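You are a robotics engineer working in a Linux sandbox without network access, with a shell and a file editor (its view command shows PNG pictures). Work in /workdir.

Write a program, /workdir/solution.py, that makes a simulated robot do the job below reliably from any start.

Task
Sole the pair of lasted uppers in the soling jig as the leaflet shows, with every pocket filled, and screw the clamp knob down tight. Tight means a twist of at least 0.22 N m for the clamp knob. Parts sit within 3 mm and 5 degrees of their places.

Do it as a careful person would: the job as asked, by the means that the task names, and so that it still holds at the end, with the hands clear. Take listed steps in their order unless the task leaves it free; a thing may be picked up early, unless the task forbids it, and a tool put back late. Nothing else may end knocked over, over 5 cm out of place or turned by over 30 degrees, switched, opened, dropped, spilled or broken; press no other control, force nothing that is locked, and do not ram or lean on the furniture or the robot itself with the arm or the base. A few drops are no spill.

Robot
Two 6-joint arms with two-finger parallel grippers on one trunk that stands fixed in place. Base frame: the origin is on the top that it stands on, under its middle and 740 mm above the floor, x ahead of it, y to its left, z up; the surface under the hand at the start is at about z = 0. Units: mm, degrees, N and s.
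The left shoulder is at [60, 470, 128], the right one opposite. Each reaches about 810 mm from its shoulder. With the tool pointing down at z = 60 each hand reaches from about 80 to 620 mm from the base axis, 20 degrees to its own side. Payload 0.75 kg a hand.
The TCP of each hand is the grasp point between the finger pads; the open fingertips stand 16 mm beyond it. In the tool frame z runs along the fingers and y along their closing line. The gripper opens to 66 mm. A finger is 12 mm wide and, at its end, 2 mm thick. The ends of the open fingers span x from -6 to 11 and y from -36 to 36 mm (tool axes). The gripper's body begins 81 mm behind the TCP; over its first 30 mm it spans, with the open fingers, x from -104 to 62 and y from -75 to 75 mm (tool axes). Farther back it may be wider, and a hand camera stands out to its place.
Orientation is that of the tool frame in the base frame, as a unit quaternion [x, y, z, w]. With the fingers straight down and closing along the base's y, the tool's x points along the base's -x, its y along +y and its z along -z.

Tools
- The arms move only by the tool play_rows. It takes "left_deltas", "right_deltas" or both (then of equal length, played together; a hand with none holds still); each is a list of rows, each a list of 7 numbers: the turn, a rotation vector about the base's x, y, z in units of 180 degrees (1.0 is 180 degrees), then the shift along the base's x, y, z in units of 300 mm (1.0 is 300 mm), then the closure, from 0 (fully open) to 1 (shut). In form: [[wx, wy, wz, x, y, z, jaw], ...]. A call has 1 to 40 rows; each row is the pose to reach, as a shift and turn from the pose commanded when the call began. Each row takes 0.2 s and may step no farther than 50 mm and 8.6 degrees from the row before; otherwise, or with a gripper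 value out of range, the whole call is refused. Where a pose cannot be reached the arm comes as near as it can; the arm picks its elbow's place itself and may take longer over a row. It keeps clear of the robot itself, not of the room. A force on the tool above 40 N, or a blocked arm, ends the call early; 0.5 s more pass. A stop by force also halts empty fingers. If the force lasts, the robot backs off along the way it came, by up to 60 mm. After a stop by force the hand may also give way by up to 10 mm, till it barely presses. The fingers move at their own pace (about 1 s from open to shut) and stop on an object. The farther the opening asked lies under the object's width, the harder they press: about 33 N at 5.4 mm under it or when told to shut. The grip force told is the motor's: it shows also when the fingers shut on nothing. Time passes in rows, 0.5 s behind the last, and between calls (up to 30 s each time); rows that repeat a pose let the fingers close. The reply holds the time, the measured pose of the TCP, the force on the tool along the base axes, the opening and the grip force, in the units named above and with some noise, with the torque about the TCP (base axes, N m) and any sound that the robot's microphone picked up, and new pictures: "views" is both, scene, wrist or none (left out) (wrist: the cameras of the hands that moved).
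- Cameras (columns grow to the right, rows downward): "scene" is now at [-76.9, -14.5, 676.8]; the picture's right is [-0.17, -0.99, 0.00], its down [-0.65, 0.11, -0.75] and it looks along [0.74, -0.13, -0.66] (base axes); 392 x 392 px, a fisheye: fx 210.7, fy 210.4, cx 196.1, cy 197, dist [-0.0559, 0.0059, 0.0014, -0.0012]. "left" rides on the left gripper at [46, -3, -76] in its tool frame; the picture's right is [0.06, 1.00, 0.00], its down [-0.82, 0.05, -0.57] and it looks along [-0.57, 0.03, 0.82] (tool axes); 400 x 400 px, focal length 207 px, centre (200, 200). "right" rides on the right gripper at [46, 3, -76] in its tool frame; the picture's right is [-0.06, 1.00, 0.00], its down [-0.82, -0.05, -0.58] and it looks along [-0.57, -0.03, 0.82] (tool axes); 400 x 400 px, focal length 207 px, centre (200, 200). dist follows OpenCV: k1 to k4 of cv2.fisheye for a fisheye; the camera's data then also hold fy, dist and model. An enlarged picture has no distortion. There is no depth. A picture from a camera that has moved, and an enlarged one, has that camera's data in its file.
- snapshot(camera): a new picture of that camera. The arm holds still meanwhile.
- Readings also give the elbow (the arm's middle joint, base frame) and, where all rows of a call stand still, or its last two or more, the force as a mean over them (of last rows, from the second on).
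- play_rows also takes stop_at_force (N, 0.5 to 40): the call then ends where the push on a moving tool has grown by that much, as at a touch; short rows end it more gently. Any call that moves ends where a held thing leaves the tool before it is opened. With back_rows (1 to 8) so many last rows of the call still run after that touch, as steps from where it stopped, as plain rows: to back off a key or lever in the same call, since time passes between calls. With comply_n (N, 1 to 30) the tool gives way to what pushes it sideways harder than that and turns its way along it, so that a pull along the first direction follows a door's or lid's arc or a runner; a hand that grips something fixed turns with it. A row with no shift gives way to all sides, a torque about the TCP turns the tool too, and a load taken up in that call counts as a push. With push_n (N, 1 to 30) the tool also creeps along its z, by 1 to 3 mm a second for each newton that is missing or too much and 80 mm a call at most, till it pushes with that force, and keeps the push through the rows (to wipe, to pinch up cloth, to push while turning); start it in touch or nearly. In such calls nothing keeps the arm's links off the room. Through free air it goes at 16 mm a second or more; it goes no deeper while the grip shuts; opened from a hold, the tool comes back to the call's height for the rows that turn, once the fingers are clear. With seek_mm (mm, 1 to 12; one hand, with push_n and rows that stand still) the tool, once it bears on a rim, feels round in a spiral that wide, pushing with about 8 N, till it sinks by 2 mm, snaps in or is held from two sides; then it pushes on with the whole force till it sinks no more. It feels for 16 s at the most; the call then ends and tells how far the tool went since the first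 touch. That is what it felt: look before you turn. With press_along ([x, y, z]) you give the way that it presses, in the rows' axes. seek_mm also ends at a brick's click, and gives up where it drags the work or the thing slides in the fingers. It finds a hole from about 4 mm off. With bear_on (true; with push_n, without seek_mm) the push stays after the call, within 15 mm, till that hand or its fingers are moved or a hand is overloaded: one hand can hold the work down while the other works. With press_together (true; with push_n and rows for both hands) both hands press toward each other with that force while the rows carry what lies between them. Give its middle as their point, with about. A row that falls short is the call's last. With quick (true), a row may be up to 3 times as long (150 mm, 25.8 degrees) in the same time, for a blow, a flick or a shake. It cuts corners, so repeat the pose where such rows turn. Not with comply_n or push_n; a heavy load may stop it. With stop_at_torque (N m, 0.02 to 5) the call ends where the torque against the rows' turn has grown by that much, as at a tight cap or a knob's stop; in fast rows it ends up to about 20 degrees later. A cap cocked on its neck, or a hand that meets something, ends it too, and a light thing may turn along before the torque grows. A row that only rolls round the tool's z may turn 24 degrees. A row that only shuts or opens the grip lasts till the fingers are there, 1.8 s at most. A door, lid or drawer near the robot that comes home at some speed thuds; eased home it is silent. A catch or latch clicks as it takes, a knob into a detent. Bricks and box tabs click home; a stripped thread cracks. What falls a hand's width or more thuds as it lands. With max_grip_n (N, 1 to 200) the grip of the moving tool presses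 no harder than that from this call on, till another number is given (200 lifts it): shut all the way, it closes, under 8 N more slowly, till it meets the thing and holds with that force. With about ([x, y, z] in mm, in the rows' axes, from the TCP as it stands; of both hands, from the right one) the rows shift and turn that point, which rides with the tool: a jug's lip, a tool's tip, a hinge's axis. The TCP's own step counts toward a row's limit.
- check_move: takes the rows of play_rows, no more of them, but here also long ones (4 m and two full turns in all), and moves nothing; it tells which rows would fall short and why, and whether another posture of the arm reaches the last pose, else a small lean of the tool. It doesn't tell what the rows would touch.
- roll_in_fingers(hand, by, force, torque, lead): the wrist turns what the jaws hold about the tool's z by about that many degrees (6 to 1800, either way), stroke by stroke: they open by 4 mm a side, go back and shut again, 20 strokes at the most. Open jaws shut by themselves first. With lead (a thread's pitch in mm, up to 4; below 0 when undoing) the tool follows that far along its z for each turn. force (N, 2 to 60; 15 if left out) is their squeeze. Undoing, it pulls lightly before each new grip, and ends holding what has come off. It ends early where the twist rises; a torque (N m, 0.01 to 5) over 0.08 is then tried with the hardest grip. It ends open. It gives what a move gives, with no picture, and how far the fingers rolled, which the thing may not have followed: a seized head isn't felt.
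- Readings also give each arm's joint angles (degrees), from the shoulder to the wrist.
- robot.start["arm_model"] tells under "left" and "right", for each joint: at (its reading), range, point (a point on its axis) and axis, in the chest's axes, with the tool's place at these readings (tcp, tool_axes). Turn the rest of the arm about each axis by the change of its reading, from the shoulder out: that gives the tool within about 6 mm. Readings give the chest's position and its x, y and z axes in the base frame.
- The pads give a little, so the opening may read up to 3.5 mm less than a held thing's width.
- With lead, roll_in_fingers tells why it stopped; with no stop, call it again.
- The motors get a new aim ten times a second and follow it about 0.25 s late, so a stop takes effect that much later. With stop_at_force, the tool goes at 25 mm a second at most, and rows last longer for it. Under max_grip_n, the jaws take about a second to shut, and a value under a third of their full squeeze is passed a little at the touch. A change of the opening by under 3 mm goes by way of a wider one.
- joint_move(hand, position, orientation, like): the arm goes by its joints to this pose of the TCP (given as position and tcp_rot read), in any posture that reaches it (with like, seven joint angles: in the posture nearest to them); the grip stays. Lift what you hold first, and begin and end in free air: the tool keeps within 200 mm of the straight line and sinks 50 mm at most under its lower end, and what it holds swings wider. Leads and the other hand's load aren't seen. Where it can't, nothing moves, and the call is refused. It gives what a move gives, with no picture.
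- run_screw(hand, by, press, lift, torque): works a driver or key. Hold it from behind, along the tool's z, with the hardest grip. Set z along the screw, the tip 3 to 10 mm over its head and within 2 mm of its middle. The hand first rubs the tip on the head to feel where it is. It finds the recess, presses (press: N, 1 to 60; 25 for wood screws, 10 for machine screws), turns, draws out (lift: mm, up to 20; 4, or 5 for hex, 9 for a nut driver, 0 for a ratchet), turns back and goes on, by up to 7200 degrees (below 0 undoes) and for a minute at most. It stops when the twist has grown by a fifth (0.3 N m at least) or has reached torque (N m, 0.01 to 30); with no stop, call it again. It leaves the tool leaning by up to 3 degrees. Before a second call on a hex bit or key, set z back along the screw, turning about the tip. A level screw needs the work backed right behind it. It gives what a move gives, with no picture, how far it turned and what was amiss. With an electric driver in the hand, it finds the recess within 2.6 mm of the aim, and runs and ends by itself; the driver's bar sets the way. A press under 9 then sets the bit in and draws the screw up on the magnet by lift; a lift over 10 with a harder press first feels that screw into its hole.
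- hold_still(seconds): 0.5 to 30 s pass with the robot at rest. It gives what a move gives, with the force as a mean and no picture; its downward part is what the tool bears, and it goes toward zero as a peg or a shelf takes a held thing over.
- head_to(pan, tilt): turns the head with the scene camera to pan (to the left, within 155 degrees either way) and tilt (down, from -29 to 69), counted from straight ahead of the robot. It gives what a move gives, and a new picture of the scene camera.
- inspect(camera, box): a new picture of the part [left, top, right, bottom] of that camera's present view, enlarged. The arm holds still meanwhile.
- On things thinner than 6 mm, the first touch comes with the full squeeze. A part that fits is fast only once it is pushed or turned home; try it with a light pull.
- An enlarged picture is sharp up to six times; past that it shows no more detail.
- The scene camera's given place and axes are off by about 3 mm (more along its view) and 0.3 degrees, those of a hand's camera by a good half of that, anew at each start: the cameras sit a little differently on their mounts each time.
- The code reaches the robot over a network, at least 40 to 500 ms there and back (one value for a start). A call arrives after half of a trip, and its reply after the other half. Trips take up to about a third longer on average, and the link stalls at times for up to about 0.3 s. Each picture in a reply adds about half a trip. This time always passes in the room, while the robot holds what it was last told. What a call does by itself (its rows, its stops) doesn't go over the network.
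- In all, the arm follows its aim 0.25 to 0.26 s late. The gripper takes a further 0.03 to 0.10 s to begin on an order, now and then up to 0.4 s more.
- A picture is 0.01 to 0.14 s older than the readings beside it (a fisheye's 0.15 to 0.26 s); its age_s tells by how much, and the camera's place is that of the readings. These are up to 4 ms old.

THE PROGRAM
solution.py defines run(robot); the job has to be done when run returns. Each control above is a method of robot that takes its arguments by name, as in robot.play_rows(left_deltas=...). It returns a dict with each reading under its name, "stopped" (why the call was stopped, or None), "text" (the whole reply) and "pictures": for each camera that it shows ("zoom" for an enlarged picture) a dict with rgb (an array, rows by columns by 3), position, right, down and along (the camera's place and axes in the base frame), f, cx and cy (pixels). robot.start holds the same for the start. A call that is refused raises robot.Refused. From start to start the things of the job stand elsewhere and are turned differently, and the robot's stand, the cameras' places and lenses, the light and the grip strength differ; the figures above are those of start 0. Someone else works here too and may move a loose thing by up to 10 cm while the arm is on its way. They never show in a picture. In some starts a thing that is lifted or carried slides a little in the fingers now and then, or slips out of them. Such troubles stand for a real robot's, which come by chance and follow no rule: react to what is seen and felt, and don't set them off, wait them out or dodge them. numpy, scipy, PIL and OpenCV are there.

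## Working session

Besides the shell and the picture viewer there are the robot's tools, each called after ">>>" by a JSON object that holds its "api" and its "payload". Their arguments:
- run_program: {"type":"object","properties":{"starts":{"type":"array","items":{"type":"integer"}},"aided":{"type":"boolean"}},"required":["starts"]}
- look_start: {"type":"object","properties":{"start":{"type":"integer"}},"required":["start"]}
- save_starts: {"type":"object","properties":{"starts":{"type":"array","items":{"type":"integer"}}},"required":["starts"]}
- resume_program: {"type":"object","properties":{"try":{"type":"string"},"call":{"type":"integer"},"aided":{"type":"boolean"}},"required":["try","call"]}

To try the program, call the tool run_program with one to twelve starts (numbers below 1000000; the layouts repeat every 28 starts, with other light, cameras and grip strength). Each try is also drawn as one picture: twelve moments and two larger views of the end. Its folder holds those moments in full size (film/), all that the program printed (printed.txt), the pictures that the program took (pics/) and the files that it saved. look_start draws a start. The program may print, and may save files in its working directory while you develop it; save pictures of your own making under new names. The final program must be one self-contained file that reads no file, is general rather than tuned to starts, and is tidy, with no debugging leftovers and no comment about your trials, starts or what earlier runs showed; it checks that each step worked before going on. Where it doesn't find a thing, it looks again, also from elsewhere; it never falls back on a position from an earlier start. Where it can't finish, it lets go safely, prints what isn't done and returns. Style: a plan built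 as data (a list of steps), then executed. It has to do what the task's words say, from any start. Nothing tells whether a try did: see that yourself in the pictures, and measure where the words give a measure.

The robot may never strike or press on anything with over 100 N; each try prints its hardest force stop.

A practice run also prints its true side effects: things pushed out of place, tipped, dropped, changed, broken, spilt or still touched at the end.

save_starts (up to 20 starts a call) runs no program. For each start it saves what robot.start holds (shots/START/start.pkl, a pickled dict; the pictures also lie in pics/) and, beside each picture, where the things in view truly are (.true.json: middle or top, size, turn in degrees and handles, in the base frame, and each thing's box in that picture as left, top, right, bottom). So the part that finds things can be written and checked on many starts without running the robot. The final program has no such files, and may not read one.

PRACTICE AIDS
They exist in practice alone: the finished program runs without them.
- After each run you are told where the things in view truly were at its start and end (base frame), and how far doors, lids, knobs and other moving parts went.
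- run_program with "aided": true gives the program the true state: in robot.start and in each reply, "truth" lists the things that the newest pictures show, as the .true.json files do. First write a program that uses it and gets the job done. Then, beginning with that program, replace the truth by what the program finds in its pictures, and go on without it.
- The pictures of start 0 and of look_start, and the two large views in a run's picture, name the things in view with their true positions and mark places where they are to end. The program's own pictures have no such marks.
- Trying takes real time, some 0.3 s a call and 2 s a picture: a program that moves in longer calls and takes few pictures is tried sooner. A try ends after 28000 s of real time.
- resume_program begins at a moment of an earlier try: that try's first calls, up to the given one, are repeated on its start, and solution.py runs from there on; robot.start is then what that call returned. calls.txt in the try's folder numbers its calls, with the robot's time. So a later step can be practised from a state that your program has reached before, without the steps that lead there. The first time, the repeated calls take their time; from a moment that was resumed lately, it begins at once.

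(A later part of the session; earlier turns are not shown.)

```bash
cd /workdir && cat src/g_job.py
```

```text
# ---------------------------------------------------------------- the job

# A placing step puts a part of a kind on the base at the seat (in the base's frame), guiding it over the last entry mm.
Step = namedtuple('Step', 'action name side kind base seat entry', defaults=[None] * 5)


def soling_plan():
    def pocket(side, centre):
        return shift(centre[0], centre[1] * SIDES[side], MIDSOLE_BED - POCKET_DEPTH)

    def place(side, name, *details):
        return Step('place', f'{side} {name}', side, *details)

    steps = [Step('prepare', 'finding the things')]
    steps += [place(side, 'outsole', OUTSOLE[side], 'jig', shift(2.6, 62 * sign, PLATE_TOP), 6) for side, sign in SIDES.items()]
    steps += [place(side, 'midsole', MIDSOLE[side], f'{side} outsole', shift(z=OUTSOLE_FLOOR), 6) for side in SIDES]
    steps += [place(side, kind.name, kind, f'{side} midsole', pocket(side, centre), POCKET_DEPTH)
              for kind, centre in ((SHANK, SHANK_POCKET), (LIGHT, LIGHT_POCKET)) for side in SIDES]
    steps += [place(side, f'{where} pad', PAD, f'{side} midsole', pocket(side, centre), POCKET_DEPTH)
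              for side in SIDES for where, centre in zip(('heel', 'outer', 'inner'), ROUND_POCKETS)]
    steps += [place(side, 'upper', UPPER[side], f'{side} midsole', shift(z=MIDSOLE_BED), 6) for side in SIDES]
    steps += [place(side, 'cap', CAP, f'{side} upper', shift(NECK[0], NECK[1] * sign, CAP_SEAT), NECK_TOP - CAP_SEAT)
              for side, sign in SIDES.items()]
    steps += [Step('place', 'press bar', None, BAR, 'jig', flat(STUD_X, 0, BAR_SEAT, 90), STUD_TOP - BAR_SEAT),
              Step('place', 'clamp knob', None, KNOB, 'jig', shift(STUD_X, 0, THREAD_START), STUD_TOP - THREAD_START),
              Step('tighten', 'tightening', base='clamp knob'),
              Step('check_clamp', 'checking the clamp', base='clamp knob'),
              Step('clear_hands', 'clearing the hands')]
    return steps


PLAN = soling_plan()
SEATED = [0.4, 0.4, 0.2, 0.1, 0.1, 0.3]  # how closely a part keeps to its seat
PROBES = (0, 0, 1.5, -1.5, 0, 2.5, -2.5, 0)  # offsets along the camera's line of sight, where it judges worst
STROKE, PITCH, TIGHT = 300.0, 1.25, 0.42  # the twist that counts as tight leaves room for the wrist's friction
VANTAGES = ((0, 10, -40), (80, 15, -100), (-60, 22, -60), (-140, 22, -50), (30, 25, -30), (-100, 12, -60), (120, 22, -70),
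            (-30, 28, -90), (0, 5, 0), (90, 5, 0), (-90, 5, 0), (180, 5, 0))  # the left hand's yaw, lean and the lean's bearing


def sinks(step):
    """Whether the part goes wholly into a pocket, where the fingertips cannot follow it."""
    return step.entry == step.kind.height


def ideal(name):
    """Where the part of a step belongs, in the jig's frame."""
    step = next((step for step in PLAN if step.name == name), None)
    return ideal(step.base) @ step.seat if step else np.eye(4)


def proud(part, seat):
    """How far the highest point of a part's lower edge stands above its seat."""
    return carry(inv(seat) @ part.pose(), at_height(part.kind.blocks[0][0], 0))[:, 2].max()


def likeness(part, before, after):
    """How alike the near top edge of a held part shows in two pictures; it moves far if the part swings in the fingers."""
    way = unit(inv(part.local())[:2, 0])
    edge = [*(way * ((part.kind.blocks[0][0] @ way).max() - 0.5)), part.kind.height - 0.3]
    centre = before.pixels(carry(inv(part.parent.mount()) @ part.local(), [edge]))[0] + [0, 2]

    def slopes(view, half):
        grid = np.stack(np.meshgrid(np.arange(-10, 11), np.arange(-half, half + 1)), 2)
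        return np.diff(np.log(view.colours(centre + grid) + 10), axis=0)

    return cv2.matchTemplate(slopes(after, 5), slopes(before, 4), cv2.TM_CCOEFF_NORMED).max()


class Job:
    """Carries out the steps of the plan."""

    def __init__(self, robot):
        self.robot, self.belief = robot, Belief()
        self.arms = [Arm(robot, side, self.belief) for side in SIDES]
        self.scene = Scene(robot, self.belief, [step.kind for step in PLAN if step.kind])
        self.placed, self.failed_holds, self.mishaps = {'jig': self.scene.jig}, set(), 0

    # getting about

    def held(self, arm):
        return next((part for part in self.scene.parts if part.known and part.parent is arm), None)

    @staticmethod
    def rest(arm):
        return arm.solve(shift(230, 560 * SIDES[arm.side], 330) @ DOWN)

    def park(self, arm):
        if norm(arm.joints - self.rest(arm)) > 10:
            self.drive(arm, self.rest(arm))

    def drive(self, arm, joints):
        part = self.held(arm)
        points = hand_points(max(arm.gap, FULL_GAP * (1 - arm.closure)))
        if part:
            points = np.vstack([points, carry(part.local(), part.kind.skin)])
        arm.follow(route(arm, self.scene.ground(part), points, joints))

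    @staticmethod
    def rise(arm, height):
        """Go up; after a stop, this also makes the commanded pose known again."""
        stages = [raised(arm, arm.over(arm.pose(), height * share), 0) for share in np.linspace(0.2, 1, 5)]
        arm.follow([joints for joints in stages if joints is not None] or [arm.joints], learn=arm.synced)
        if not arm.synced:
            arm.jump(arm.joints)

    def travel(self, arm, T, gap=None):
        """Go to T, or as near as the arm reaches, with the other arm out of the way; the fingers go to the gap meanwhile."""
        if gap is not None:
            arm.closure = closure_for(gap)
        for other in self.arms:
            if other is not arm:
                self.park(other)
        joints = raised(arm, T, 0)
        if joints is None:
            raise Trouble('the pose is out of reach')
        self.drive(arm, joints)

    # finding things

    def vantages(self, arm, point, distance):
        """Tool poses, with room all round, from which the hand's camera looks at a point in various ways."""
        sign, ground = SIDES[arm.side], self.scene.ground()
        for yaw, lean, bearing in VANTAGES:
            R = turn('z', sign * bearing) @ turn('y', -lean) @ turn('z', sign * (yaw - bearing)) @ DOWN
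            eye = point - distance * carry(R, [-0.2, 0, 0.98])
            T = shift(*(eye - carry(R, arm.mount()[:3, 3]))) @ R
            roomy = ground.room(carry(shift(z=-20) @ T, hand_points(FULL_GAP))) >= 15
            if roomy and arm.slack(arm.solve(T)) >= 0 and not arm.barred(T, FULL_GAP):
                yield T

    def nearest_first(self, point):
        return sorted(self.arms, key=lambda arm: norm(arm.shoulder - point))

    def prepare(self, step):
        scene = self.scene
        for arm in self.arms:
            arm.jump(self.rest(arm))
        views = scene.tiles()
        scene.find_fixtures(views)
        scene.find_parts(views, scene.head_camera, ['head'])
        for arm in self.arms:
            self.calibrate(arm)
        self.search()

    def survey(self):
        """Find the loose parts anew; those that lie elsewhere than before may have fallen, and need a closer look."""
        scene = self.scene
        lying_about = [part for part in scene.loose() if not part.known or part.parent is None]
        before = [(part.kind, part.middle()) for part in lying_about if part.known and not part.unsure]
        for part in lying_about:
            part.known = False
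        scene.find_parts(scene.tiles(), scene.head_camera, ['head'])
        self.search()
        for part in lying_about:
            part.unsure = part.known and (part.middle()[2] > 1 or all(
                norm(part.middle() - middle) > 10 for kind, middle in before if kind is part.kind))

    def search(self):
        """Look with the hands' cameras for the parts that the head does not see."""
        scene = self.scene
        corners = [carry(scene.leaflet.pose(), [110, y, 0]) for y in (-260, 260)]
        others = [np.array([x, y * sign, 0]) for x, y in ((420, 500), (380, 260), (120, 200)) for sign in (-1, 1)]
        for point in corners + [carry(scene.jig.pose(), [0, y, 20]) for y in (-60, 60)] + others:
            if not scene.missing():
                break
            arm = self.nearest_first(point)[0]
            for T in islice(self.vantages(arm, point, 330), 1):
                self.travel(arm, T, FULL_GAP)
                self.find_by_hand(arm)

    def find_by_hand(self, arm):
        self.scene.find_parts([arm.view()], lambda view, values: arm.camera(values), arm.groups)

    def examine(self, part):
        """Look from several sides at a part that may lie aslant, on something, or otherwise than the head saw it."""
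        ground, point = self.scene.ground(part), part.middle()
        part.put(part.pose() if part.parent else ground.resting(part.kind, levelled(part.pose())), free(4, 6))
        for arm, T in islice(((arm, T) for arm in self.nearest_first(point) for T in self.vantages(arm, point, 210)), 3):
            self.travel(arm, T, FULL_GAP)
            try:
                self.observe(arm, [part], search=20)
            except Trouble:
                part.known = False
                self.find_by_hand(arm)
                if not part.known:
                    raise
                part.loosen(free(2, 4))
        in_the_open = ground.room(carry(levelled(part.pose()), part.kind.feet + [0, 0, 0.5])) >= 2
        if in_the_open or part.middle()[2] < 2.5 and tilt_of(part.pose()) < 200 / part.kind.length:
            part.put(levelled(part.pose()), lying(1, 1))
        part.unsure = False

    def calibrate(self, arm):
        """Learn the arm's errors from looks at the jig in various postures."""
        jig, count = self.scene.jig, 0
        for T in self.vantages(arm, carry(jig.pose(), [0, 10 * SIDES[arm.side], 10]), 330):
            self.travel(arm, T)
            view = arm.view()
            if not count:
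                self.fit_mount(arm, view)
            rolls = [{(arm.groups[0], 5): roll} for roll in ((0,) if count else (-5, 0, 5))]
            fit = self.scene.look(arm, view, [jig], 24 if count else 40, rolls, (10, 5, 3, 2), near=0)
            if fit.score[jig] > 0.5:
                self.belief.accept(fit)
                count += 1
            if count == 5:
                break
        if count < 2:
            raise Trouble(f'the {arm.side} hand does not see the jig')

    def fit_mount(self, arm, view):
        """Learn how the camera sits on the hand from the outlines of the fingers."""
        def layout_from(values):
            return [(view, FINGERS[s], inv(arm.mount(values)) @ shift(y=s * arm.gap / 2), True) for s in (-1, 1)]

        offsets = product((-3, 0, 3), (-3, 0, 3), (-8, -4, 0, 4, 8))
        guesses = [{(arm.groups[2], axis): offset for axis, offset in enumerate(xyz)} for xyz in offsets]
        self.belief.accept(self.belief.fit(arm.groups[2:], layout_from, guesses=guesses))

    def observe(self, arm, focus, search=0, least=0.4):
        """Look at these things with the hand's camera and take in what is seen; after mishaps, fainter outlines will do."""
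        view, fits = arm.view(), []
        for reach in sorted({search, 10, 30}):
            fits.append(self.scene.look(arm, view, focus, reach))
            if fits[-1].score[focus[0]] > 0.72:
                break
        fit = max(fits, key=lambda fit: fit.score[focus[0]] - fit.surprise / 100)
        if fit.score[focus[0]] < least * max(0.65, 1 - 0.18 * self.mishaps):
            raise Trouble(f'the {focus[0].kind.name} is not where it should be')
        self.belief.accept(fit)
        return view

    def step_back(self, arm):
        """Move the hand so that its camera sees aslant what lies below the fingers."""
        T, ground = arm.pose(), self.scene.ground()
        back = unit(T[:3, 0] * [1, 1, 0])
        for way, lift in ((60, 0), (60, 25), (35, 0)):
            goal = shift(*(way * back)) @ shift(z=lift) @ T
            if arm.slack(arm.solve(goal)) >= 0 and ground.room(carry(goal, hand_points(FULL_GAP))) >= 8:
                return self.travel(arm, goal, FULL_GAP)

    # picking and placing

    def candidates(self, step):
        """The loose parts that suit a step. One that has fallen on something comes first; else each side keeps to its own."""
        parts = [part for part in self.scene.loose(step.kind) if part.known]
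        if not parts:
            raise Trouble(f'no {step.kind.name} is in sight')
        for part in parts:
            if part.unsure:
                self.examine(part)
        count = sum(other.kind is step.kind and other.side == step.side and other.name not in self.placed for other in PLAN)
        perched = [part for part in parts if part.middle()[2] > 2.5]
        return perched or sorted(parts, key=lambda part: -SIDES.get(step.side, 0) * part.pose()[1, 3])[:count]

    def placings(self, step, holds, ground):
        """The ways in which these holds fit a part on its way into a step's seat."""
        lift = step.entry + 0.6 - step.kind.grips[0].tips if sinks(step) else 0
        return stations(holds, ground, step.kind, shift(z=lift) @ self.placed[step.base].pose() @ step.seat, step.entry + 6)

    def choose(self, step):
        """The part for a step, how to move it, and a spot on the table if it has to be set down on the way."""
        holds = [(arm, grasp) for arm, grasp in product(self.arms, grasps(step.kind)) if (arm, id(grasp)) not in self.failed_holds]
        exact = [(arm, grasp) for arm, grasp in holds if grasp.cost < ROUGH]
        options = []
        for part in self.candidates(step):
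            ground = self.scene.ground(part)
            places = self.placings(step, exact, ground)
            choice = next(permitted(pairings(stations(exact, ground, step.kind, part.pose()), places)), NO_CHOICE)
            options.append((choice.cost, part, choice, None))
            if choice.cost > 14:
                cost, first_leg, spot = relay(holds, ground, part, places)
                options.append((max(14, cost - 4), part, first_leg, spot))
            if choice.cost < 6:
                break
        cost, *best = min(options, key=lambda option: option[0])
        if cost == np.inf:
            self.rake(best[0])
            raise Trouble(f'no grip fitted the {step.kind.name} where it lay')
        return best

    def rake(self, part):
        """Draw a part over the table, out into the open, if there is a way."""
        for _, arm, tool, gap, way in islice(rakes(self.arms, self.scene.ground(part), part), 1):
            self.travel(arm, arm.over(tool, part.kind.height + 50), gap)
            planned = part.middle()
            part.loosen(lying(3, 3))
            self.observe(arm, [part], search=20)
            tool = shift(*part.middle() - planned) @ tool
            arm.come_down(shift(z=15) @ tool, 2, 3)
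            arm.go(tool, 3, learn=False)
            arm.go(shift(*way) @ tool, 5, learn=False)
            arm.go(shift(*0.9 * way + [0, 0, 25]) @ tool, 8, learn=False)

    def pick(self, part, choice):
        arm, grasp, kind = choice.arm, choice.grasp, part.kind

        def goal(height):
            return part.pose() @ shift(z=height) @ turn('z', choice.turn) @ grasp.tool

        room = self.scene.ground(part).room(carry(goal(0), hand_points(grasp.width + 5)))
        above = kind.height + 7 - carry(grasp.tool, hand_points(grasp.width + 12))[:, 2].min()
        self.travel(arm, arm.over(goal(above), 60), grasp.width + 5 + np.clip(room - 1, 0, 7))
        part.loosen(lying(3, 3))
        part.unsure = True
        self.observe(arm, [part], search=20)
        self.failed_holds.add((arm, id(grasp)))
        arm.go(goal(above))
        part.loosen(lying(1, 1))
        self.observe(arm, [part])
        if norm((arm.pose() - goal(above))[:2, 3]) > 1.5:
            arm.come_down(goal(above - 2), 2, 4)
        arm.come_down(goal(0.5), 2.5)
        if (arm.pose() - goal(0.5))[2, 3] > 5:
            raise Trouble(f'the fingers do not get down round the {kind.name}')
        arm.set_gap(0)
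        if not grasp.width - 4.5 < arm.gap < grasp.width + 4:
            raise Trouble(f'the fingers did not close on the {kind.name}')
        found, pivot = inv(arm.pose()) @ part.pose() @ turn('z', choice.turn), grasp.tool @ shift(*FINGERTIP.mean(0))
        miss = untwist(inv(pivot) @ grasp.tool @ found @ pivot) * [1, 0, 1, 0.5, 1, 0]
        about = 0.2 if kind.round else np.clip(kind.length / 60, 0.7, 2)
        part.put(inv(grasp.tool) @ pivot @ twist(miss) @ inv(pivot), [1.2, 0.7, 1.2, about, about, about], arm, pivot)
        part.width, part.unsure = grasp.width, False
        self.failed_holds.clear()
        arm.go(arm.over(arm.pose(), 25), 8)

    def lay_down(self, part, spot):
        """Set a held part on the table, and let go."""
        arm = part.parent
        goal = spot @ inv(part.local())
        self.travel(arm, shift(z=30) @ goal)
        arm.go(shift(z=-min(4, carry(goal, FINGERTIP)[:, 2].min() + 1.5)) @ goal, 4, learn=False)
        arm.set_gap(part.width + 9)
        part.put(spot, lying(2, 2))
        self.rise(arm, 45)

    def insert(self, part, choice, step):
        """Work a held part into its seat, and let go. A part that sinks goes in gently, till the fingertips meet the rim."""
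        arm, base, entry = choice.arm, self.placed[step.base], step.entry
        seat = step.seat @ turn('z', choice.place_turn)

        def goal(height):
            return shift(z=height) @ base.pose() @ seat @ inv(part.local())

        def observe(slide, least=0.4):
            part.loosen(free(slide, 0 if part.kind.round else slide * part.kind.length / 100))
            return self.observe(arm, [part, base], least=least)

        self.travel(arm, goal(entry + 30))
        if base is not self.scene.jig:
            base.loosen(lying(0.3, 0.3))
        observe(1.0)
        astray = (base.pose() @ seat - self.scene.jig.pose() @ ideal(step.name))[:3, 3] * [1, 1, 0]
        lead, views = astray * (0.0 if sinks(step) else -0.5), []  # a large part draws the sole back toward the middle of its play
        print('   astray', astray.round(1))
        for attempt, probe in enumerate(PROBES):
            arm.go(goal(entry + 7), 8)
            views.append(observe(0.5))
            stop = entry - carry(inv(part.local()), FINGERTIP)[:, 2].min()
            if sinks(step) and attempt and stop > entry - 0.5:
                raise Trouble(f'the {part.kind.name} sits too deep in the fingers')
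            heights = (entry + 2, stop + 0.2, stop - 1.3) if sinks(step) else (entry + 2, entry - 6, -2.5)
            probe, push, pace = (-0.6, 0, 0.36) if sinks(step) else (probe, 4, 0.8)
            aside = unit(arm.pose()[:3, 0] * [1, 1, 0]) * probe
            arm.wiggle_in(*(shift(*lead + aside) @ goal(height) for height in heights), min(1.6 + 0.2 * attempt, 2.2), push, pace)
            view = observe(0.0, 0.2) if sinks(step) else observe(0.5)
            miss = (part.pose() - base.pose() @ seat)[:3, 3] - aside
            print('   miss', untwist(inv(base.pose() @ seat) @ part.pose()).round(1), 'proud', round(miss[2] - stop if sinks(step) else proud(part, base.pose() @ seat), 1), 'stop', round(stop, 1), arm.force, 'like', round(likeness(part, views[0], view), 2) if sinks(step) else '')
            if not sinks(step):
                if proud(part, base.pose() @ seat) < min(0.52 + 0.06 * attempt, 0.72) * entry:
                    break
            elif likeness(part, views[0], view) < 0.27:
                raise Trouble(f'the {part.kind.name} has swung in the fingers')
            elif miss[2] < min(stop + 1.8, entry - max(2.5 - 0.5 * attempt, 1.5)) and norm(miss[:2]) < 2.2:
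                break
            lead -= [*np.clip(0.5 * miss[:2], -1.5, 1.5), 0.8 * (attempt < 4 and norm(miss[:2]) < 1.2)]
        else:
            raise Trouble(f'the {part.kind.name} does not go into its place')
        arm.set_gap(part.width + 5)
        part.put(seat, [0.6, 0.6, 2.5, 2, 2, 1.5], base)
        part.unsure = True

    def feels_flush(self, part, choice):
        """Press a part down into its pocket with the fingertips, which must then be level with the pocket's rim."""
        arm, base, kind = choice.arm, part.parent, part.kind

        def goal(height):
            return base.pose() @ part.before @ shift(z=kind.height - kind.grips[0].tips + height) @ choice.grasp.tool

        arm.go(goal(14), 6)
        arm.set_gap(1)
        depth = 2.5
        for attempt in range(4):
            arm.wiggle_in(goal(7), goal(2), goal(-depth), 1.0 + 0.4 * attempt, 3)
            height = carry(inv(base.pose() @ part.before) @ arm.pose(), FINGERTIP)[:, 2].min() - kind.height
            print('   touch', round(height, 1), arm.force)
            depth += 1.0 if arm.force[2] > 8 else 3.0
            arm.go(goal(20), 8)
            if -5 < height < 2.0:
                return True
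        return False

    def looks_seated(self, part, choice, step):
        arm = choice.arm
        self.rise(arm, 30)
        self.step_back(arm)
        self.observe(arm, [part], least=0.3)
        print('   rests', self.belief[part.name].round(1), round(proud(part, part.parent.pose() @ part.before), 1))
        return proud(part, part.parent.pose() @ part.before) < max(4.0, 0.3 * step.entry)

    def fetch(self, step):
        """Bring a part to a step's seat, by way of the table if no one grip does it, and check that it is down."""
        part, choice, spot = self.choose(step)
        if spot is not None:
            self.pick(part, choice)
            self.lay_down(part, spot @ turn('z', choice.place_turn))
            part, choice, spot = self.choose(step)
            if spot is not None:
                raise Trouble(f'the {step.kind.name} still lies awkwardly')
        self.pick(part, choice)
        self.insert(part, choice, step)
        if not (self.feels_flush(part, choice) if sinks(step) else self.looks_seated(part, choice, step)):
            raise Trouble(f'the {step.kind.name} is not down in its place')
        return part

    def already_sunk(self, step):
        """The part that sight and touch show to have gone into a step's pocket in a mishap, or None."""
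        base, kind = self.placed[step.base], step.kind
        part = min(self.scene.loose(kind), key=lambda part: (
            (not part.unsure, norm((part.pose() - base.pose() @ step.seat)[:2, 3])) if part.known else (False, 100)))
        holds = [(arm, grasp) for arm, grasp in product(self.arms, grasps(kind)) if grasp.cost < ROUGH]
        for choice in self.placings(step, holds, self.scene.ground(part))[:1]:
            self.travel(choice.arm, shift(z=35) @ choice.tool, choice.grasp.width + 12)
            view = self.observe(choice.arm, [base], least=0.3)
            print('   sunk?', round(view.tint(carry(inv(choice.arm.camera()) @ base.pose() @ step.seat, kind.face), kind.rgb), 2))
            if view.tint(carry(inv(choice.arm.camera()) @ base.pose() @ step.seat, kind.face), kind.rgb) > 0.3:
                part.put(step.seat @ turn('z', choice.turn), SEATED, base)
                part.unsure = True
                if self.feels_flush(part, choice):
                    return part
        return None

    def place(self, step):
        part = (self.already_sunk(step) if self.mishaps and sinks(step) else None) or self.fetch(step)
        part.put(part.before @ twist(self.belief[part.name] * [1, 1, 0, 0, 0, 1]), SEATED, part.parent)
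        part.done, self.placed[step.name] = True, part

    # tightening

    def wrench(self, knob):
        """The arm and the tool's pose, in the knob's frame, from which the last joint has a long stroke about its axis."""
        for lean in range(9):
            for arm in self.nearest_first(knob.middle()):
                way = carry(inv(knob.pose()), arm.shoulder)
                tool = shift(z=11) @ turn('z', np.degrees(np.arctan2(way[1], way[0]))) @ turn('y', lean) @ DOWN @ shift(z=-14)
                if min(arm.slack(arm.solve(shift(z=z) @ knob.pose() @ tool @ turn('z', 90))) for z in (0, 10)) >= 2:
                    roll = arm.solve(knob.pose() @ tool)[5] * arm.sense[5]
                    return arm, tool @ turn('z', -STROKE / 2 - roll)
        raise Trouble('the knob is out of reach')

    def bar_askew(self, arm):
        """By how many degrees the hand's camera sees the bar turned out of its place."""
        bar = self.placed['press bar']
        bar.loosen([0.3, 0.3, 0, 0, 0, 8])
        self.belief.accept(self.scene.look(arm, arm.view(), [bar], guesses=[{(bar.name, 5): yaw} for yaw in range(-21, 22, 7)]))
        print('   bar', round(wrap(yaw_of(bar.local()) - 90, 180), 1), bar.local()[:3, 3].round(1))
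        return wrap(yaw_of(bar.local()) - 90, 180)

    def turn_bar(self, degrees):
        """Take hold of the bar beside the knob, and turn it about the stud."""
        bar = self.placed['press bar']
        choice = next(permitted(stations(product(self.arms, grasps(BAR)), self.scene.ground(bar), BAR, bar.pose())), None)
        if choice:
            arm = choice.arm
            self.travel(arm, shift(z=30) @ choice.tool, choice.grasp.width + 14)
            arm.come_down(shift(z=2) @ choice.tool, 2)
            arm.set_gap(0)
            arm.go(bar.pose() @ turn('z', degrees) @ inv(bar.pose()) @ arm.pose(), 2)
            arm.set_gap(choice.grasp.width + 14)
            self.rise(arm, 40)

    def stroke(self, arm, knob, tool):
        """Grip the knob, turn it as far as the wrist goes, and let go; whether it has got tight."""
        arm.come_down(knob.pose() @ tool, 1.5, 2)
        arm.set_gap(0)
        if not knob.width - 4.5 < arm.gap < knob.width + 2.5 or carry(inv(knob.pose()) @ arm.pose(), FINGERTIP)[:, 2].min() < 3:
            raise Trouble('the fingers did not close well on the knob')
        first, tight = arm.joints[5], False
        try:
            arm.roll(STROKE, 6, stop_at_torque=0.12)
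        except Trouble:
            for _ in range(60):
                if arm.twist > TIGHT or arm.joints[5] * arm.sense[5] > 168 or arm.gap < knob.width - 4.5:
                    break
                arm.roll(3, 1.5)
                print(f'   tw {abs(arm.joints[5] - first):.1f} lag {abs(arm.aim[5] - arm.joints[5]):.1f} {arm.twist:.2f} gap {arm.gap}')
            tight = arm.twist > TIGHT and arm.gap >= knob.width - 4.5
        print('   stroke', round(abs(arm.joints[5] - first)), round(arm.twist, 2), (arm.pose()[:3, 3] - knob.pose()[:3, 3]).round(1), knob.pose()[2, 3].round(1))
        knob.before = shift(z=-PITCH * abs(arm.joints[5] - first) / 360) @ knob.before
        arm.set_gap(knob.width + 12)
        if not arm.synced:
            self.rise(arm, 30)
        return tight

    def tighten(self, step):
        knob = self.placed[step.base]
        arm, tool = self.wrench(knob)
        print('  wrench', arm.side, np.degrees(np.arccos(-tool[2, 2])))
        self.travel(arm, shift(z=22) @ knob.pose() @ tool, knob.width + 12)
        for _ in range(14):
            knob.loosen([0, 0, 0.25, 0, 0, 0])
            self.observe(arm, [knob], least=0.3)
            askew = self.bar_askew(arm)
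            if abs(askew) > 3.5:
                self.turn_bar(-askew)
                raise Trouble('the bar had turned')
            if self.stroke(arm, knob, tool):
                return
            arm.follow(between(arm, arm.joints, arm.solve(shift(z=9) @ knob.pose() @ tool)), learn=False)
            self.belief.loosen(arm.groups[1], lying(1, 0))  # a stroke may shift the joints within their play
        raise Trouble('the knob does not get tight')

    def check_clamp(self, step):
        knob = self.placed[step.base]
        arm, tool = self.wrench(knob)
        self.travel(arm, shift(z=30) @ knob.pose() @ tool, FULL_GAP)
        self.step_back(arm)
        knob.loosen([0, 0, 2, 0, 0, 0])
        self.observe(arm, [knob], least=0.3)
        print('   tight', knob.pose()[2, 3].round(1))
        if knob.local()[2, 3] > BAR_SEAT + BAR.height + 5.5 or abs(self.bar_askew(arm)) > 5:
            raise Trouble('the knob and the bar do not sit right')

    # when something goes wrong

    def empty_hand(self, arm):
        """Get a hand empty and up in free air, from whatever state."""
        part = self.held(arm)
        if part and arm.gap < part.width - 5:
            part.known, part = False, None
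        if not part and arm.closure == 1:
            arm.set_gap(arm.gap + 8)
        if arm.pose()[2, 3] < 200 or not arm.synced:
            self.rise(arm, 45)
        if part:
            ground, points = self.scene.ground(part), hand_points(part.width + 9)
            spots = [spot @ turn('z', t) for spot in free_spots(ground, part.kind, (220, 0.5 * arm.shoulder[1])) for t in part.kind.turns]
            self.lay_down(part, min(spots, key=lambda spot: station_cost(arm, ground, points, spot @ inv(part.local()), 30)))

    def clear_hands(self, step=None):
        for arm in self.arms:
            self.empty_hand(arm)
        for arm in self.arms:
            self.park(arm)

    def carry_out(self, step):
        """Do a step; after a mishap, take stock and begin it again."""
        for mishaps in range(8):
            self.mishaps = mishaps
            try:
                if mishaps and self.scene.leaflet.known:
                    self.clear_hands()
                    self.survey()
                getattr(self, step.action)(step)
                return True
            except (Trouble, ValueError, self.robot.Refused) as trouble:
                print(f'{step.name}: {trouble}')
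        return False


def run(robot):
    job = Job(robot)
    for number, step in enumerate(PLAN):
        if not job.carry_out(step):
            print('Not done:', ', '.join(step.name for step in PLAN[number:-1]))
            if job.scene.leaflet.known:
                job.carry_out(PLAN[-1])
            return
```

```bash
cd /workdir && cat src/c_arm.py
```

```text
# ---------------------------------------------------------------- the arms

SIDES = {'left': 1, 'right': -1}
DOWN = turn('y', 180)
FULL_GAP = 66.0
CAMERA_MOUNT = {'left': twist([46.78, -2.82, -75.81, -28.09, -26.41, 83.66]),
                'right': twist([46.60, 2.91, -76.05, -26.84, -28.53, 90.24])}


def closure_for(gap):
    return float(np.clip(1 - gap / FULL_GAP, 0, 1))


class Trouble(Exception):
    """A step did not go as it should."""


class Arm:
    """One arm: its kinematics, the estimate of its errors, and moves that make up for joint friction."""

    UPPER_ARM, BEND, FOREARM, HAND = 305.85, 11.23, 300.0, 199.8
    SAG = np.array([0.0, 0.175, 0.13, 0.6, 0.4, 0.0])
    FRICTION = np.array([0.11, 1.12, 0.25, 0.14, 0.15, 0.17])
    ERROR_SPREAD = [1.5, 1.0, 1.0, 4.0, 4.0, 4.0, 9.0, 5.0, 5.0, 0.5, 0.5, 0.3, 0.06, 0.06, 0.4, 0.4]
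    MOUNT_SPREAD = [1.2, 1.2, 3.0, 0.2, 0.2, 0.2]
    DRIFT_SPREAD = [0.4, 0.4, 0.4, 0.08, 0.08, 0.08]

    def __init__(self, robot, side, belief):
        self.robot, self.side, self.belief = robot, side, belief
        model = robot.start['arm_model'][side]
        self.shoulder = np.array(model['point'][1]) + np.round(robot.start['chest position'])
        self.sense = np.array([-1, 1, 1, -1, 1, -1.0]) if model['axis'][0][2] < 0 else np.ones(6)
        self.limits = np.array(model['range'])[[0, 1, 3, 4, 5, 6]]
        self.groups = [side + ' errors', side + ' drift', side + ' mount']
        for group, spread in zip(self.groups, (self.ERROR_SPREAD, self.DRIFT_SPREAD, self.MOUNT_SPREAD)):
            belief.reset(group, spread)
        self.heading, self.bias = np.zeros(6), np.zeros(6)
        self.closure, self.synced = 0.0, False
        self.read(robot.start)
        self.aim = self.last_look = self.joints
        self.told_mount = inv(self.forward(self.joints)) @ View(robot.start['pictures'][side]).given

    # kinematics

    def frames(self, joints):
        """The elbow, the wrist and the tool, without errors."""
        q = joints * self.sense
        waist = pose(self.shoulder) @ turn('z', q[0])
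        elbow = waist @ turn('y', q[1] + self.BEND) @ shift(z=self.UPPER_ARM)
        wrist = elbow @ turn('y', q[2] - self.BEND) @ shift(z=self.FOREARM) @ turn('z', q[3])
        return elbow, wrist, wrist @ turn('y', q[4]) @ turn('z', q[5]) @ shift(z=self.HAND)

    def forward(self, joints):
        return self.frames(joints)[2]

    def inverse(self, T):
        wrist = T[:3, 3] - T[:3, 2] * self.HAND - self.shoulder
        far, a, b = norm(wrist), self.UPPER_ARM, self.FOREARM
        if not 60 < far < a + b - 0.5:
            return None
        waist = np.degrees(np.arctan2(wrist[1], wrist[0]))
        slope = np.degrees(np.arctan2(norm(wrist[:2]), wrist[2]))
        upper = slope - np.degrees(np.arccos((a * a + far * far - b * b) / (2 * a * far)))
        fore = slope + np.degrees(np.arccos((b * b + far * far - a * a) / (2 * b * far)))
        M = (turn('z', waist) @ turn('y', fore)).T[:3, :3] @ T[:3, :3]
        hand = np.degrees([np.arctan2(M[1, 2], M[0, 2]), np.arccos(np.clip(M[2, 2], -1, 1)), np.arctan2(M[2, 1], -M[2, 0])])
        return np.r_[waist, upper - self.BEND, fore - upper + self.BEND, hand] * self.sense

    def gravity(self, joints):
        """Roughly the torque (N m) that the arm's weight puts on each joint."""
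        elbow, wrist, tool = self.frames(joints)
        e, w = elbow[:3, 3], wrist[:3, 3]
        hand = w + 80 * tool[:3, 2]
        levers = [0.52 * (e - self.shoulder) + 0.7 * ((e + w) / 2 - self.shoulder) + 0.9 * (hand - self.shoulder),
                  0.35 * (w - e) + 0.9 * (hand - e), 0.9 * (hand - w), 0.9 * (hand - w)]
        axes = [elbow[:3, 1], elbow[:3, 1], wrist[:3, 2], wrist[:3, 1]]
        torques = [9.81e-3 * (lever[0] * axis[1] - lever[1] * axis[0]) for lever, axis in zip(levers, axes)]
        return np.r_[0, torques, 0] * self.sense

    def _errors(self, joints, values):
        errors = values[self.groups[0]]
        offsets = errors[:6] + np.r_[0, errors[12:], 0] * self.gravity(joints)
        return offsets, pose(self.shoulder) @ twist(errors[6:12]) @ pose(-self.shoulder), twist(values[self.groups[1]])

    def pose(self, values=None, joints=None):
        """Where the tool truly is, as far as known."""
        joints = self.joints if joints is None else joints
        offsets, base, drift = self._errors(joints, values or self.belief)
        return base @ self.forward(joints + offsets) @ drift

    def mount(self, values=None):
        return CAMERA_MOUNT[self.side] @ twist((values or self.belief)[self.groups[2]])

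    def solve(self, T):
        """The joint readings that truly put the tool at T, or None."""
        _, base, drift = self._errors(self.joints, self.belief)
        joints = self.inverse(inv(base) @ T @ inv(drift))
        return None if joints is None else joints - self._errors(joints, self.belief)[0]

    def slack(self, joints):
        """How many degrees these joints keep from their limits and from a straight elbow or wrist."""
        if joints is None:
            return -99.0
        inside = np.minimum(joints - self.limits[:, 0], self.limits[:, 1] - joints).min()
        return min(inside - 4, joints[2] - self.BEND - 10, joints[4] - 10, 100 - abs(joints[3]))

    # readings

    def read(self, reply):
        side = self.side
        joints = np.array(reply[side + '_joint angles'])[[0, 1, 3, 4, 5, 6]]
        told = pose(reply[side + '_position'], Rotation.from_quat(reply[side + '_tcp_rot']).as_matrix())
        weights = 1 / np.array([0.12, 0.12, 0.12, 0.1, 0.1, 0.1])
        miss = [untwist(inv(told) @ self.forward(joints + step)) * weights for step in np.vstack([np.zeros(6), np.eye(6) * 0.1])]
        J = (np.array(miss[1:]) - miss[0]).T / 0.1
        self.joints = joints - np.linalg.solve(J.T @ J + np.eye(6) / 0.05 ** 2, J.T @ miss[0])
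        self.gap = reply[side + '_finger_gap']
        self.grip = reply[side + '_finger_force']  #dev
        self.force = np.array(reply.get(side + '_mean force', reply[side + '_wrist_force']))
        self.twist = -np.dot(reply[side + '_torque'], told[:3, 2])
        self.reply = reply

    # moves

    def _aims(self, path):
        """What to command so that the joints follow this path in spite of sag and friction."""
        before, aims = self.joints, []
        for joints in path:
            moving = np.abs(joints - before) > 0.12
            self.heading = np.where(moving, np.sign(joints - before), self.heading)
            before = np.where(moving, joints, before)
            aims.append(joints - self._lag(joints))
        return aims

    def _lag(self, joints):
        return self.SAG * self.gravity(joints) - self.FRICTION * self.heading + self.bias

    def _steps(self, before, aim):
        """Joint aims from before (left out) to aim, close enough together for rows."""
        step = untwist(inv(self.forward(before)) @ self.forward(aim))
        if norm(step[:3]) < 48 and norm(step[3:]) < 8.3 and np.abs(aim - before).max() < 30:
            return [aim]
        return self._steps(before, (before + aim) / 2) + self._steps((before + aim) / 2, aim)

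    def _rows(self, aims, closure):
        start, spin, rows = self.forward(self.aim), np.zeros(3), []
        for T in map(self.forward, aims):
            short = untwist(T @ inv(start))[3:]
            spin = min(short, short - 360 * unit(short), key=lambda turned: norm(turned - spin))
            rows.append([*(spin / 180), *((T - start)[:3, 3] / 300), closure])
        return {self.side + '_deltas': np.array(rows).tolist()}

    def over(self, T, height):
        """The pose that much higher than T; close to the shoulder, which overhangs, it also lies farther out."""
        away = T[:2, 3] - self.shoulder[:2]
        return shift(*height * np.clip((170 - norm(away)) / 65, 0, 1) * unit(away), height) @ T

    def barred(self, T, gap):
        """Whether the robot keeps the tool from coming down to T, or a little beyond, as too near to its own body."""
        for post, far in ((self.shoulder[:2], 235), (np.zeros(2), 150)):
            if norm(post - T[:2, 3]) < far:
                stages = [self.over(shift(z=12) @ T, z) for z in (78, 33, 0)] + [shift(z=-3) @ T]
                descent = [self.solve(shift(*(3 * unit(post - T[:2, 3]))) @ stage) for stage in stages]
                if any(joints is None for joints in descent):
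                    return True
                path = [*np.linspace(self.joints, descent[0], 7)[1:], *descent[1:]]
                answer = self.robot.check_move(**self._rows([joints - self._lag(joints) for joints in path], closure_for(gap)))
                return bool(re.search(r'fall short: row [\d, ]*[6-9]', answer['text']))
        return False

    def send(self, aims, **options):
        """Play joint aims as rows."""
        aims = [step for before, aim in zip([self.aim] + aims, aims) for step in self._steps(before, aim)]
        for first in range(0, len(aims), 40):
            chunk = aims[first:first + 40]
            self.read(self.robot.play_rows(**self._rows(chunk, self.closure), **options))
            self.aim = chunk[-1]
            behind = norm((self.forward(self.joints) - self.forward(self.aim))[:3, 3])
            if self.reply['stopped'] or behind > 45 or 'out of reach' in self.reply['text']:
                self.aim, self.synced = self.joints, False
                raise Trouble('the move ended early: ' + str(self.reply['stopped'] or 'the arm fell short'))

    def follow(self, path, learn=True, **options):
        """Go through these joint readings."""
        self.send(self._aims(path), **options)
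        if learn:
            self.bias += np.clip(0.5 * (self.joints - self.aim - self._lag(self.joints)), -0.3, 0.3)

    def jump(self, joints):
        """Go by the joints, in free air; this also makes the commanded pose known."""
        aim = self._aims([joints])[0]
        T = self.forward(aim)
        like = np.insert(aim, 2, 0.0).tolist()
        self.read(self.robot.joint_move(hand=self.side, position=T[:3, 3].tolist(), like=like,
                                        orientation=Rotation.from_matrix(T[:3, :3]).as_quat().tolist()))
        self.aim, self.synced = aim, True

    def line(self, goal, step=25.0, start=None):
        """The joints along the straight way to a true pose."""
        start = self.pose() if start is None else start
        way, spin = goal[:3, 3] - start[:3, 3], untwist(goal @ inv(start))[3:]
        count = int(max(norm(way) / step, norm(spin) / 6)) + 1
        shares = np.arange(1, count + 1) / count
        path = [self.solve(pose(start[:3, 3] + s * way, (twist([0, 0, 0, *(s * spin)]) @ start)[:3, :3])) for s in shares]
        if min(map(self.slack, path)) < -4:
            raise Trouble('the pose is out of reach')
        return path

    def go(self, goal, step=25.0, **options):
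        self.follow(self.line(goal, step), **options)

    def come_down(self, goal, across, upright=1.6):
        """Sink slowly to a true pose. Friction spoils short moves back, so a miss is made good from above."""
        for tries_left in (3, 2, 1, 0):
            self.go(goal, 4.0)
            miss = self.pose()[:3, 3] - goal[:3, 3]
            astray = norm(miss[:2]) > across or miss[2] < -upright
            if not tries_left or not astray and miss[2] < upright:
                break
            if astray:
                self.go(shift(z=9) @ goal, 5.0, learn=False)

    def wiggle_in(self, above, inside, home, radius, push, pace=0.8):
        """Sink from above to home while the waist and the wrist sway the tool in small circles, widest till inside.

        Then press down by so many mm of command, and ease off again.
        """
        lead, sinking, rest = self.line(above, 3.0), self.line(inside, pace / radius, above), self.line(home, 1.5, inside)
        path = np.array(lead + sinking + rest + rest[-1:])
        here = self.forward(sinking[0])[:2, 3]
        J = np.array([self.forward(sinking[0] + step)[:2, 3] - here for step in 0.1 * np.eye(6)]).T / 0.1
        free_joints = np.diag([1, 0, 0, 0.3, 1, 0])
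        sway = free_joints @ J.T @ inv(J @ free_joints @ J.T)
        for k in range(len(sinking) + len(rest) - 1):
            size, phase = min(1.0, (k + 1) / 4) if k < len(sinking) else 0.5, k * 2 * np.pi / 6
            path[len(lead) + k] += size * (radius * sway @ [np.cos(phase), np.sin(phase)] + np.eye(6)[5] * 0.7 * np.sin(0.7 * phase))
        aims = self._aims(path)
        inward = 0.26 * unit(self.shoulder[:2] - home[:2, 3])
        down = self.solve(shift(*inward, -1) @ home) - rest[-1]
        self.send([*aims, *(aims[-1] + down * push * share for share in (0.5, 1, 1, 1, 0.5, 0) if push)])

    def roll(self, degrees, pace, **options):
        """Turn the last joint alone, clockwise as seen along the tool."""
        count = int(abs(degrees) / pace + 0.99)
        self.send([self.aim + np.eye(6)[5] * self.sense * degrees * (k + 1) / count for k in range(count)], **options)

    def set_gap(self, gap):
        self.closure = closure_for(gap)
        self.send([self.aim])

    # pictures

    def view(self):
        """A picture of the hand's camera."""
        view = View(self.robot.snapshot(camera=self.side)['pictures'][self.side])
        joints = self.inverse(view.given @ inv(self.told_mount))
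        if joints is not None and np.abs(wrap(joints - self.joints)).max() < 1:
            self.joints = self.joints + wrap(joints - self.joints)
        self.belief.fade(self.groups[1], np.exp(-norm(self.joints - self.last_look) / 40), self.DRIFT_SPREAD)
        self.last_look = self.joints
        return view

    def camera(self, values=None):
        return self.pose(values) @ self.mount(values)
```

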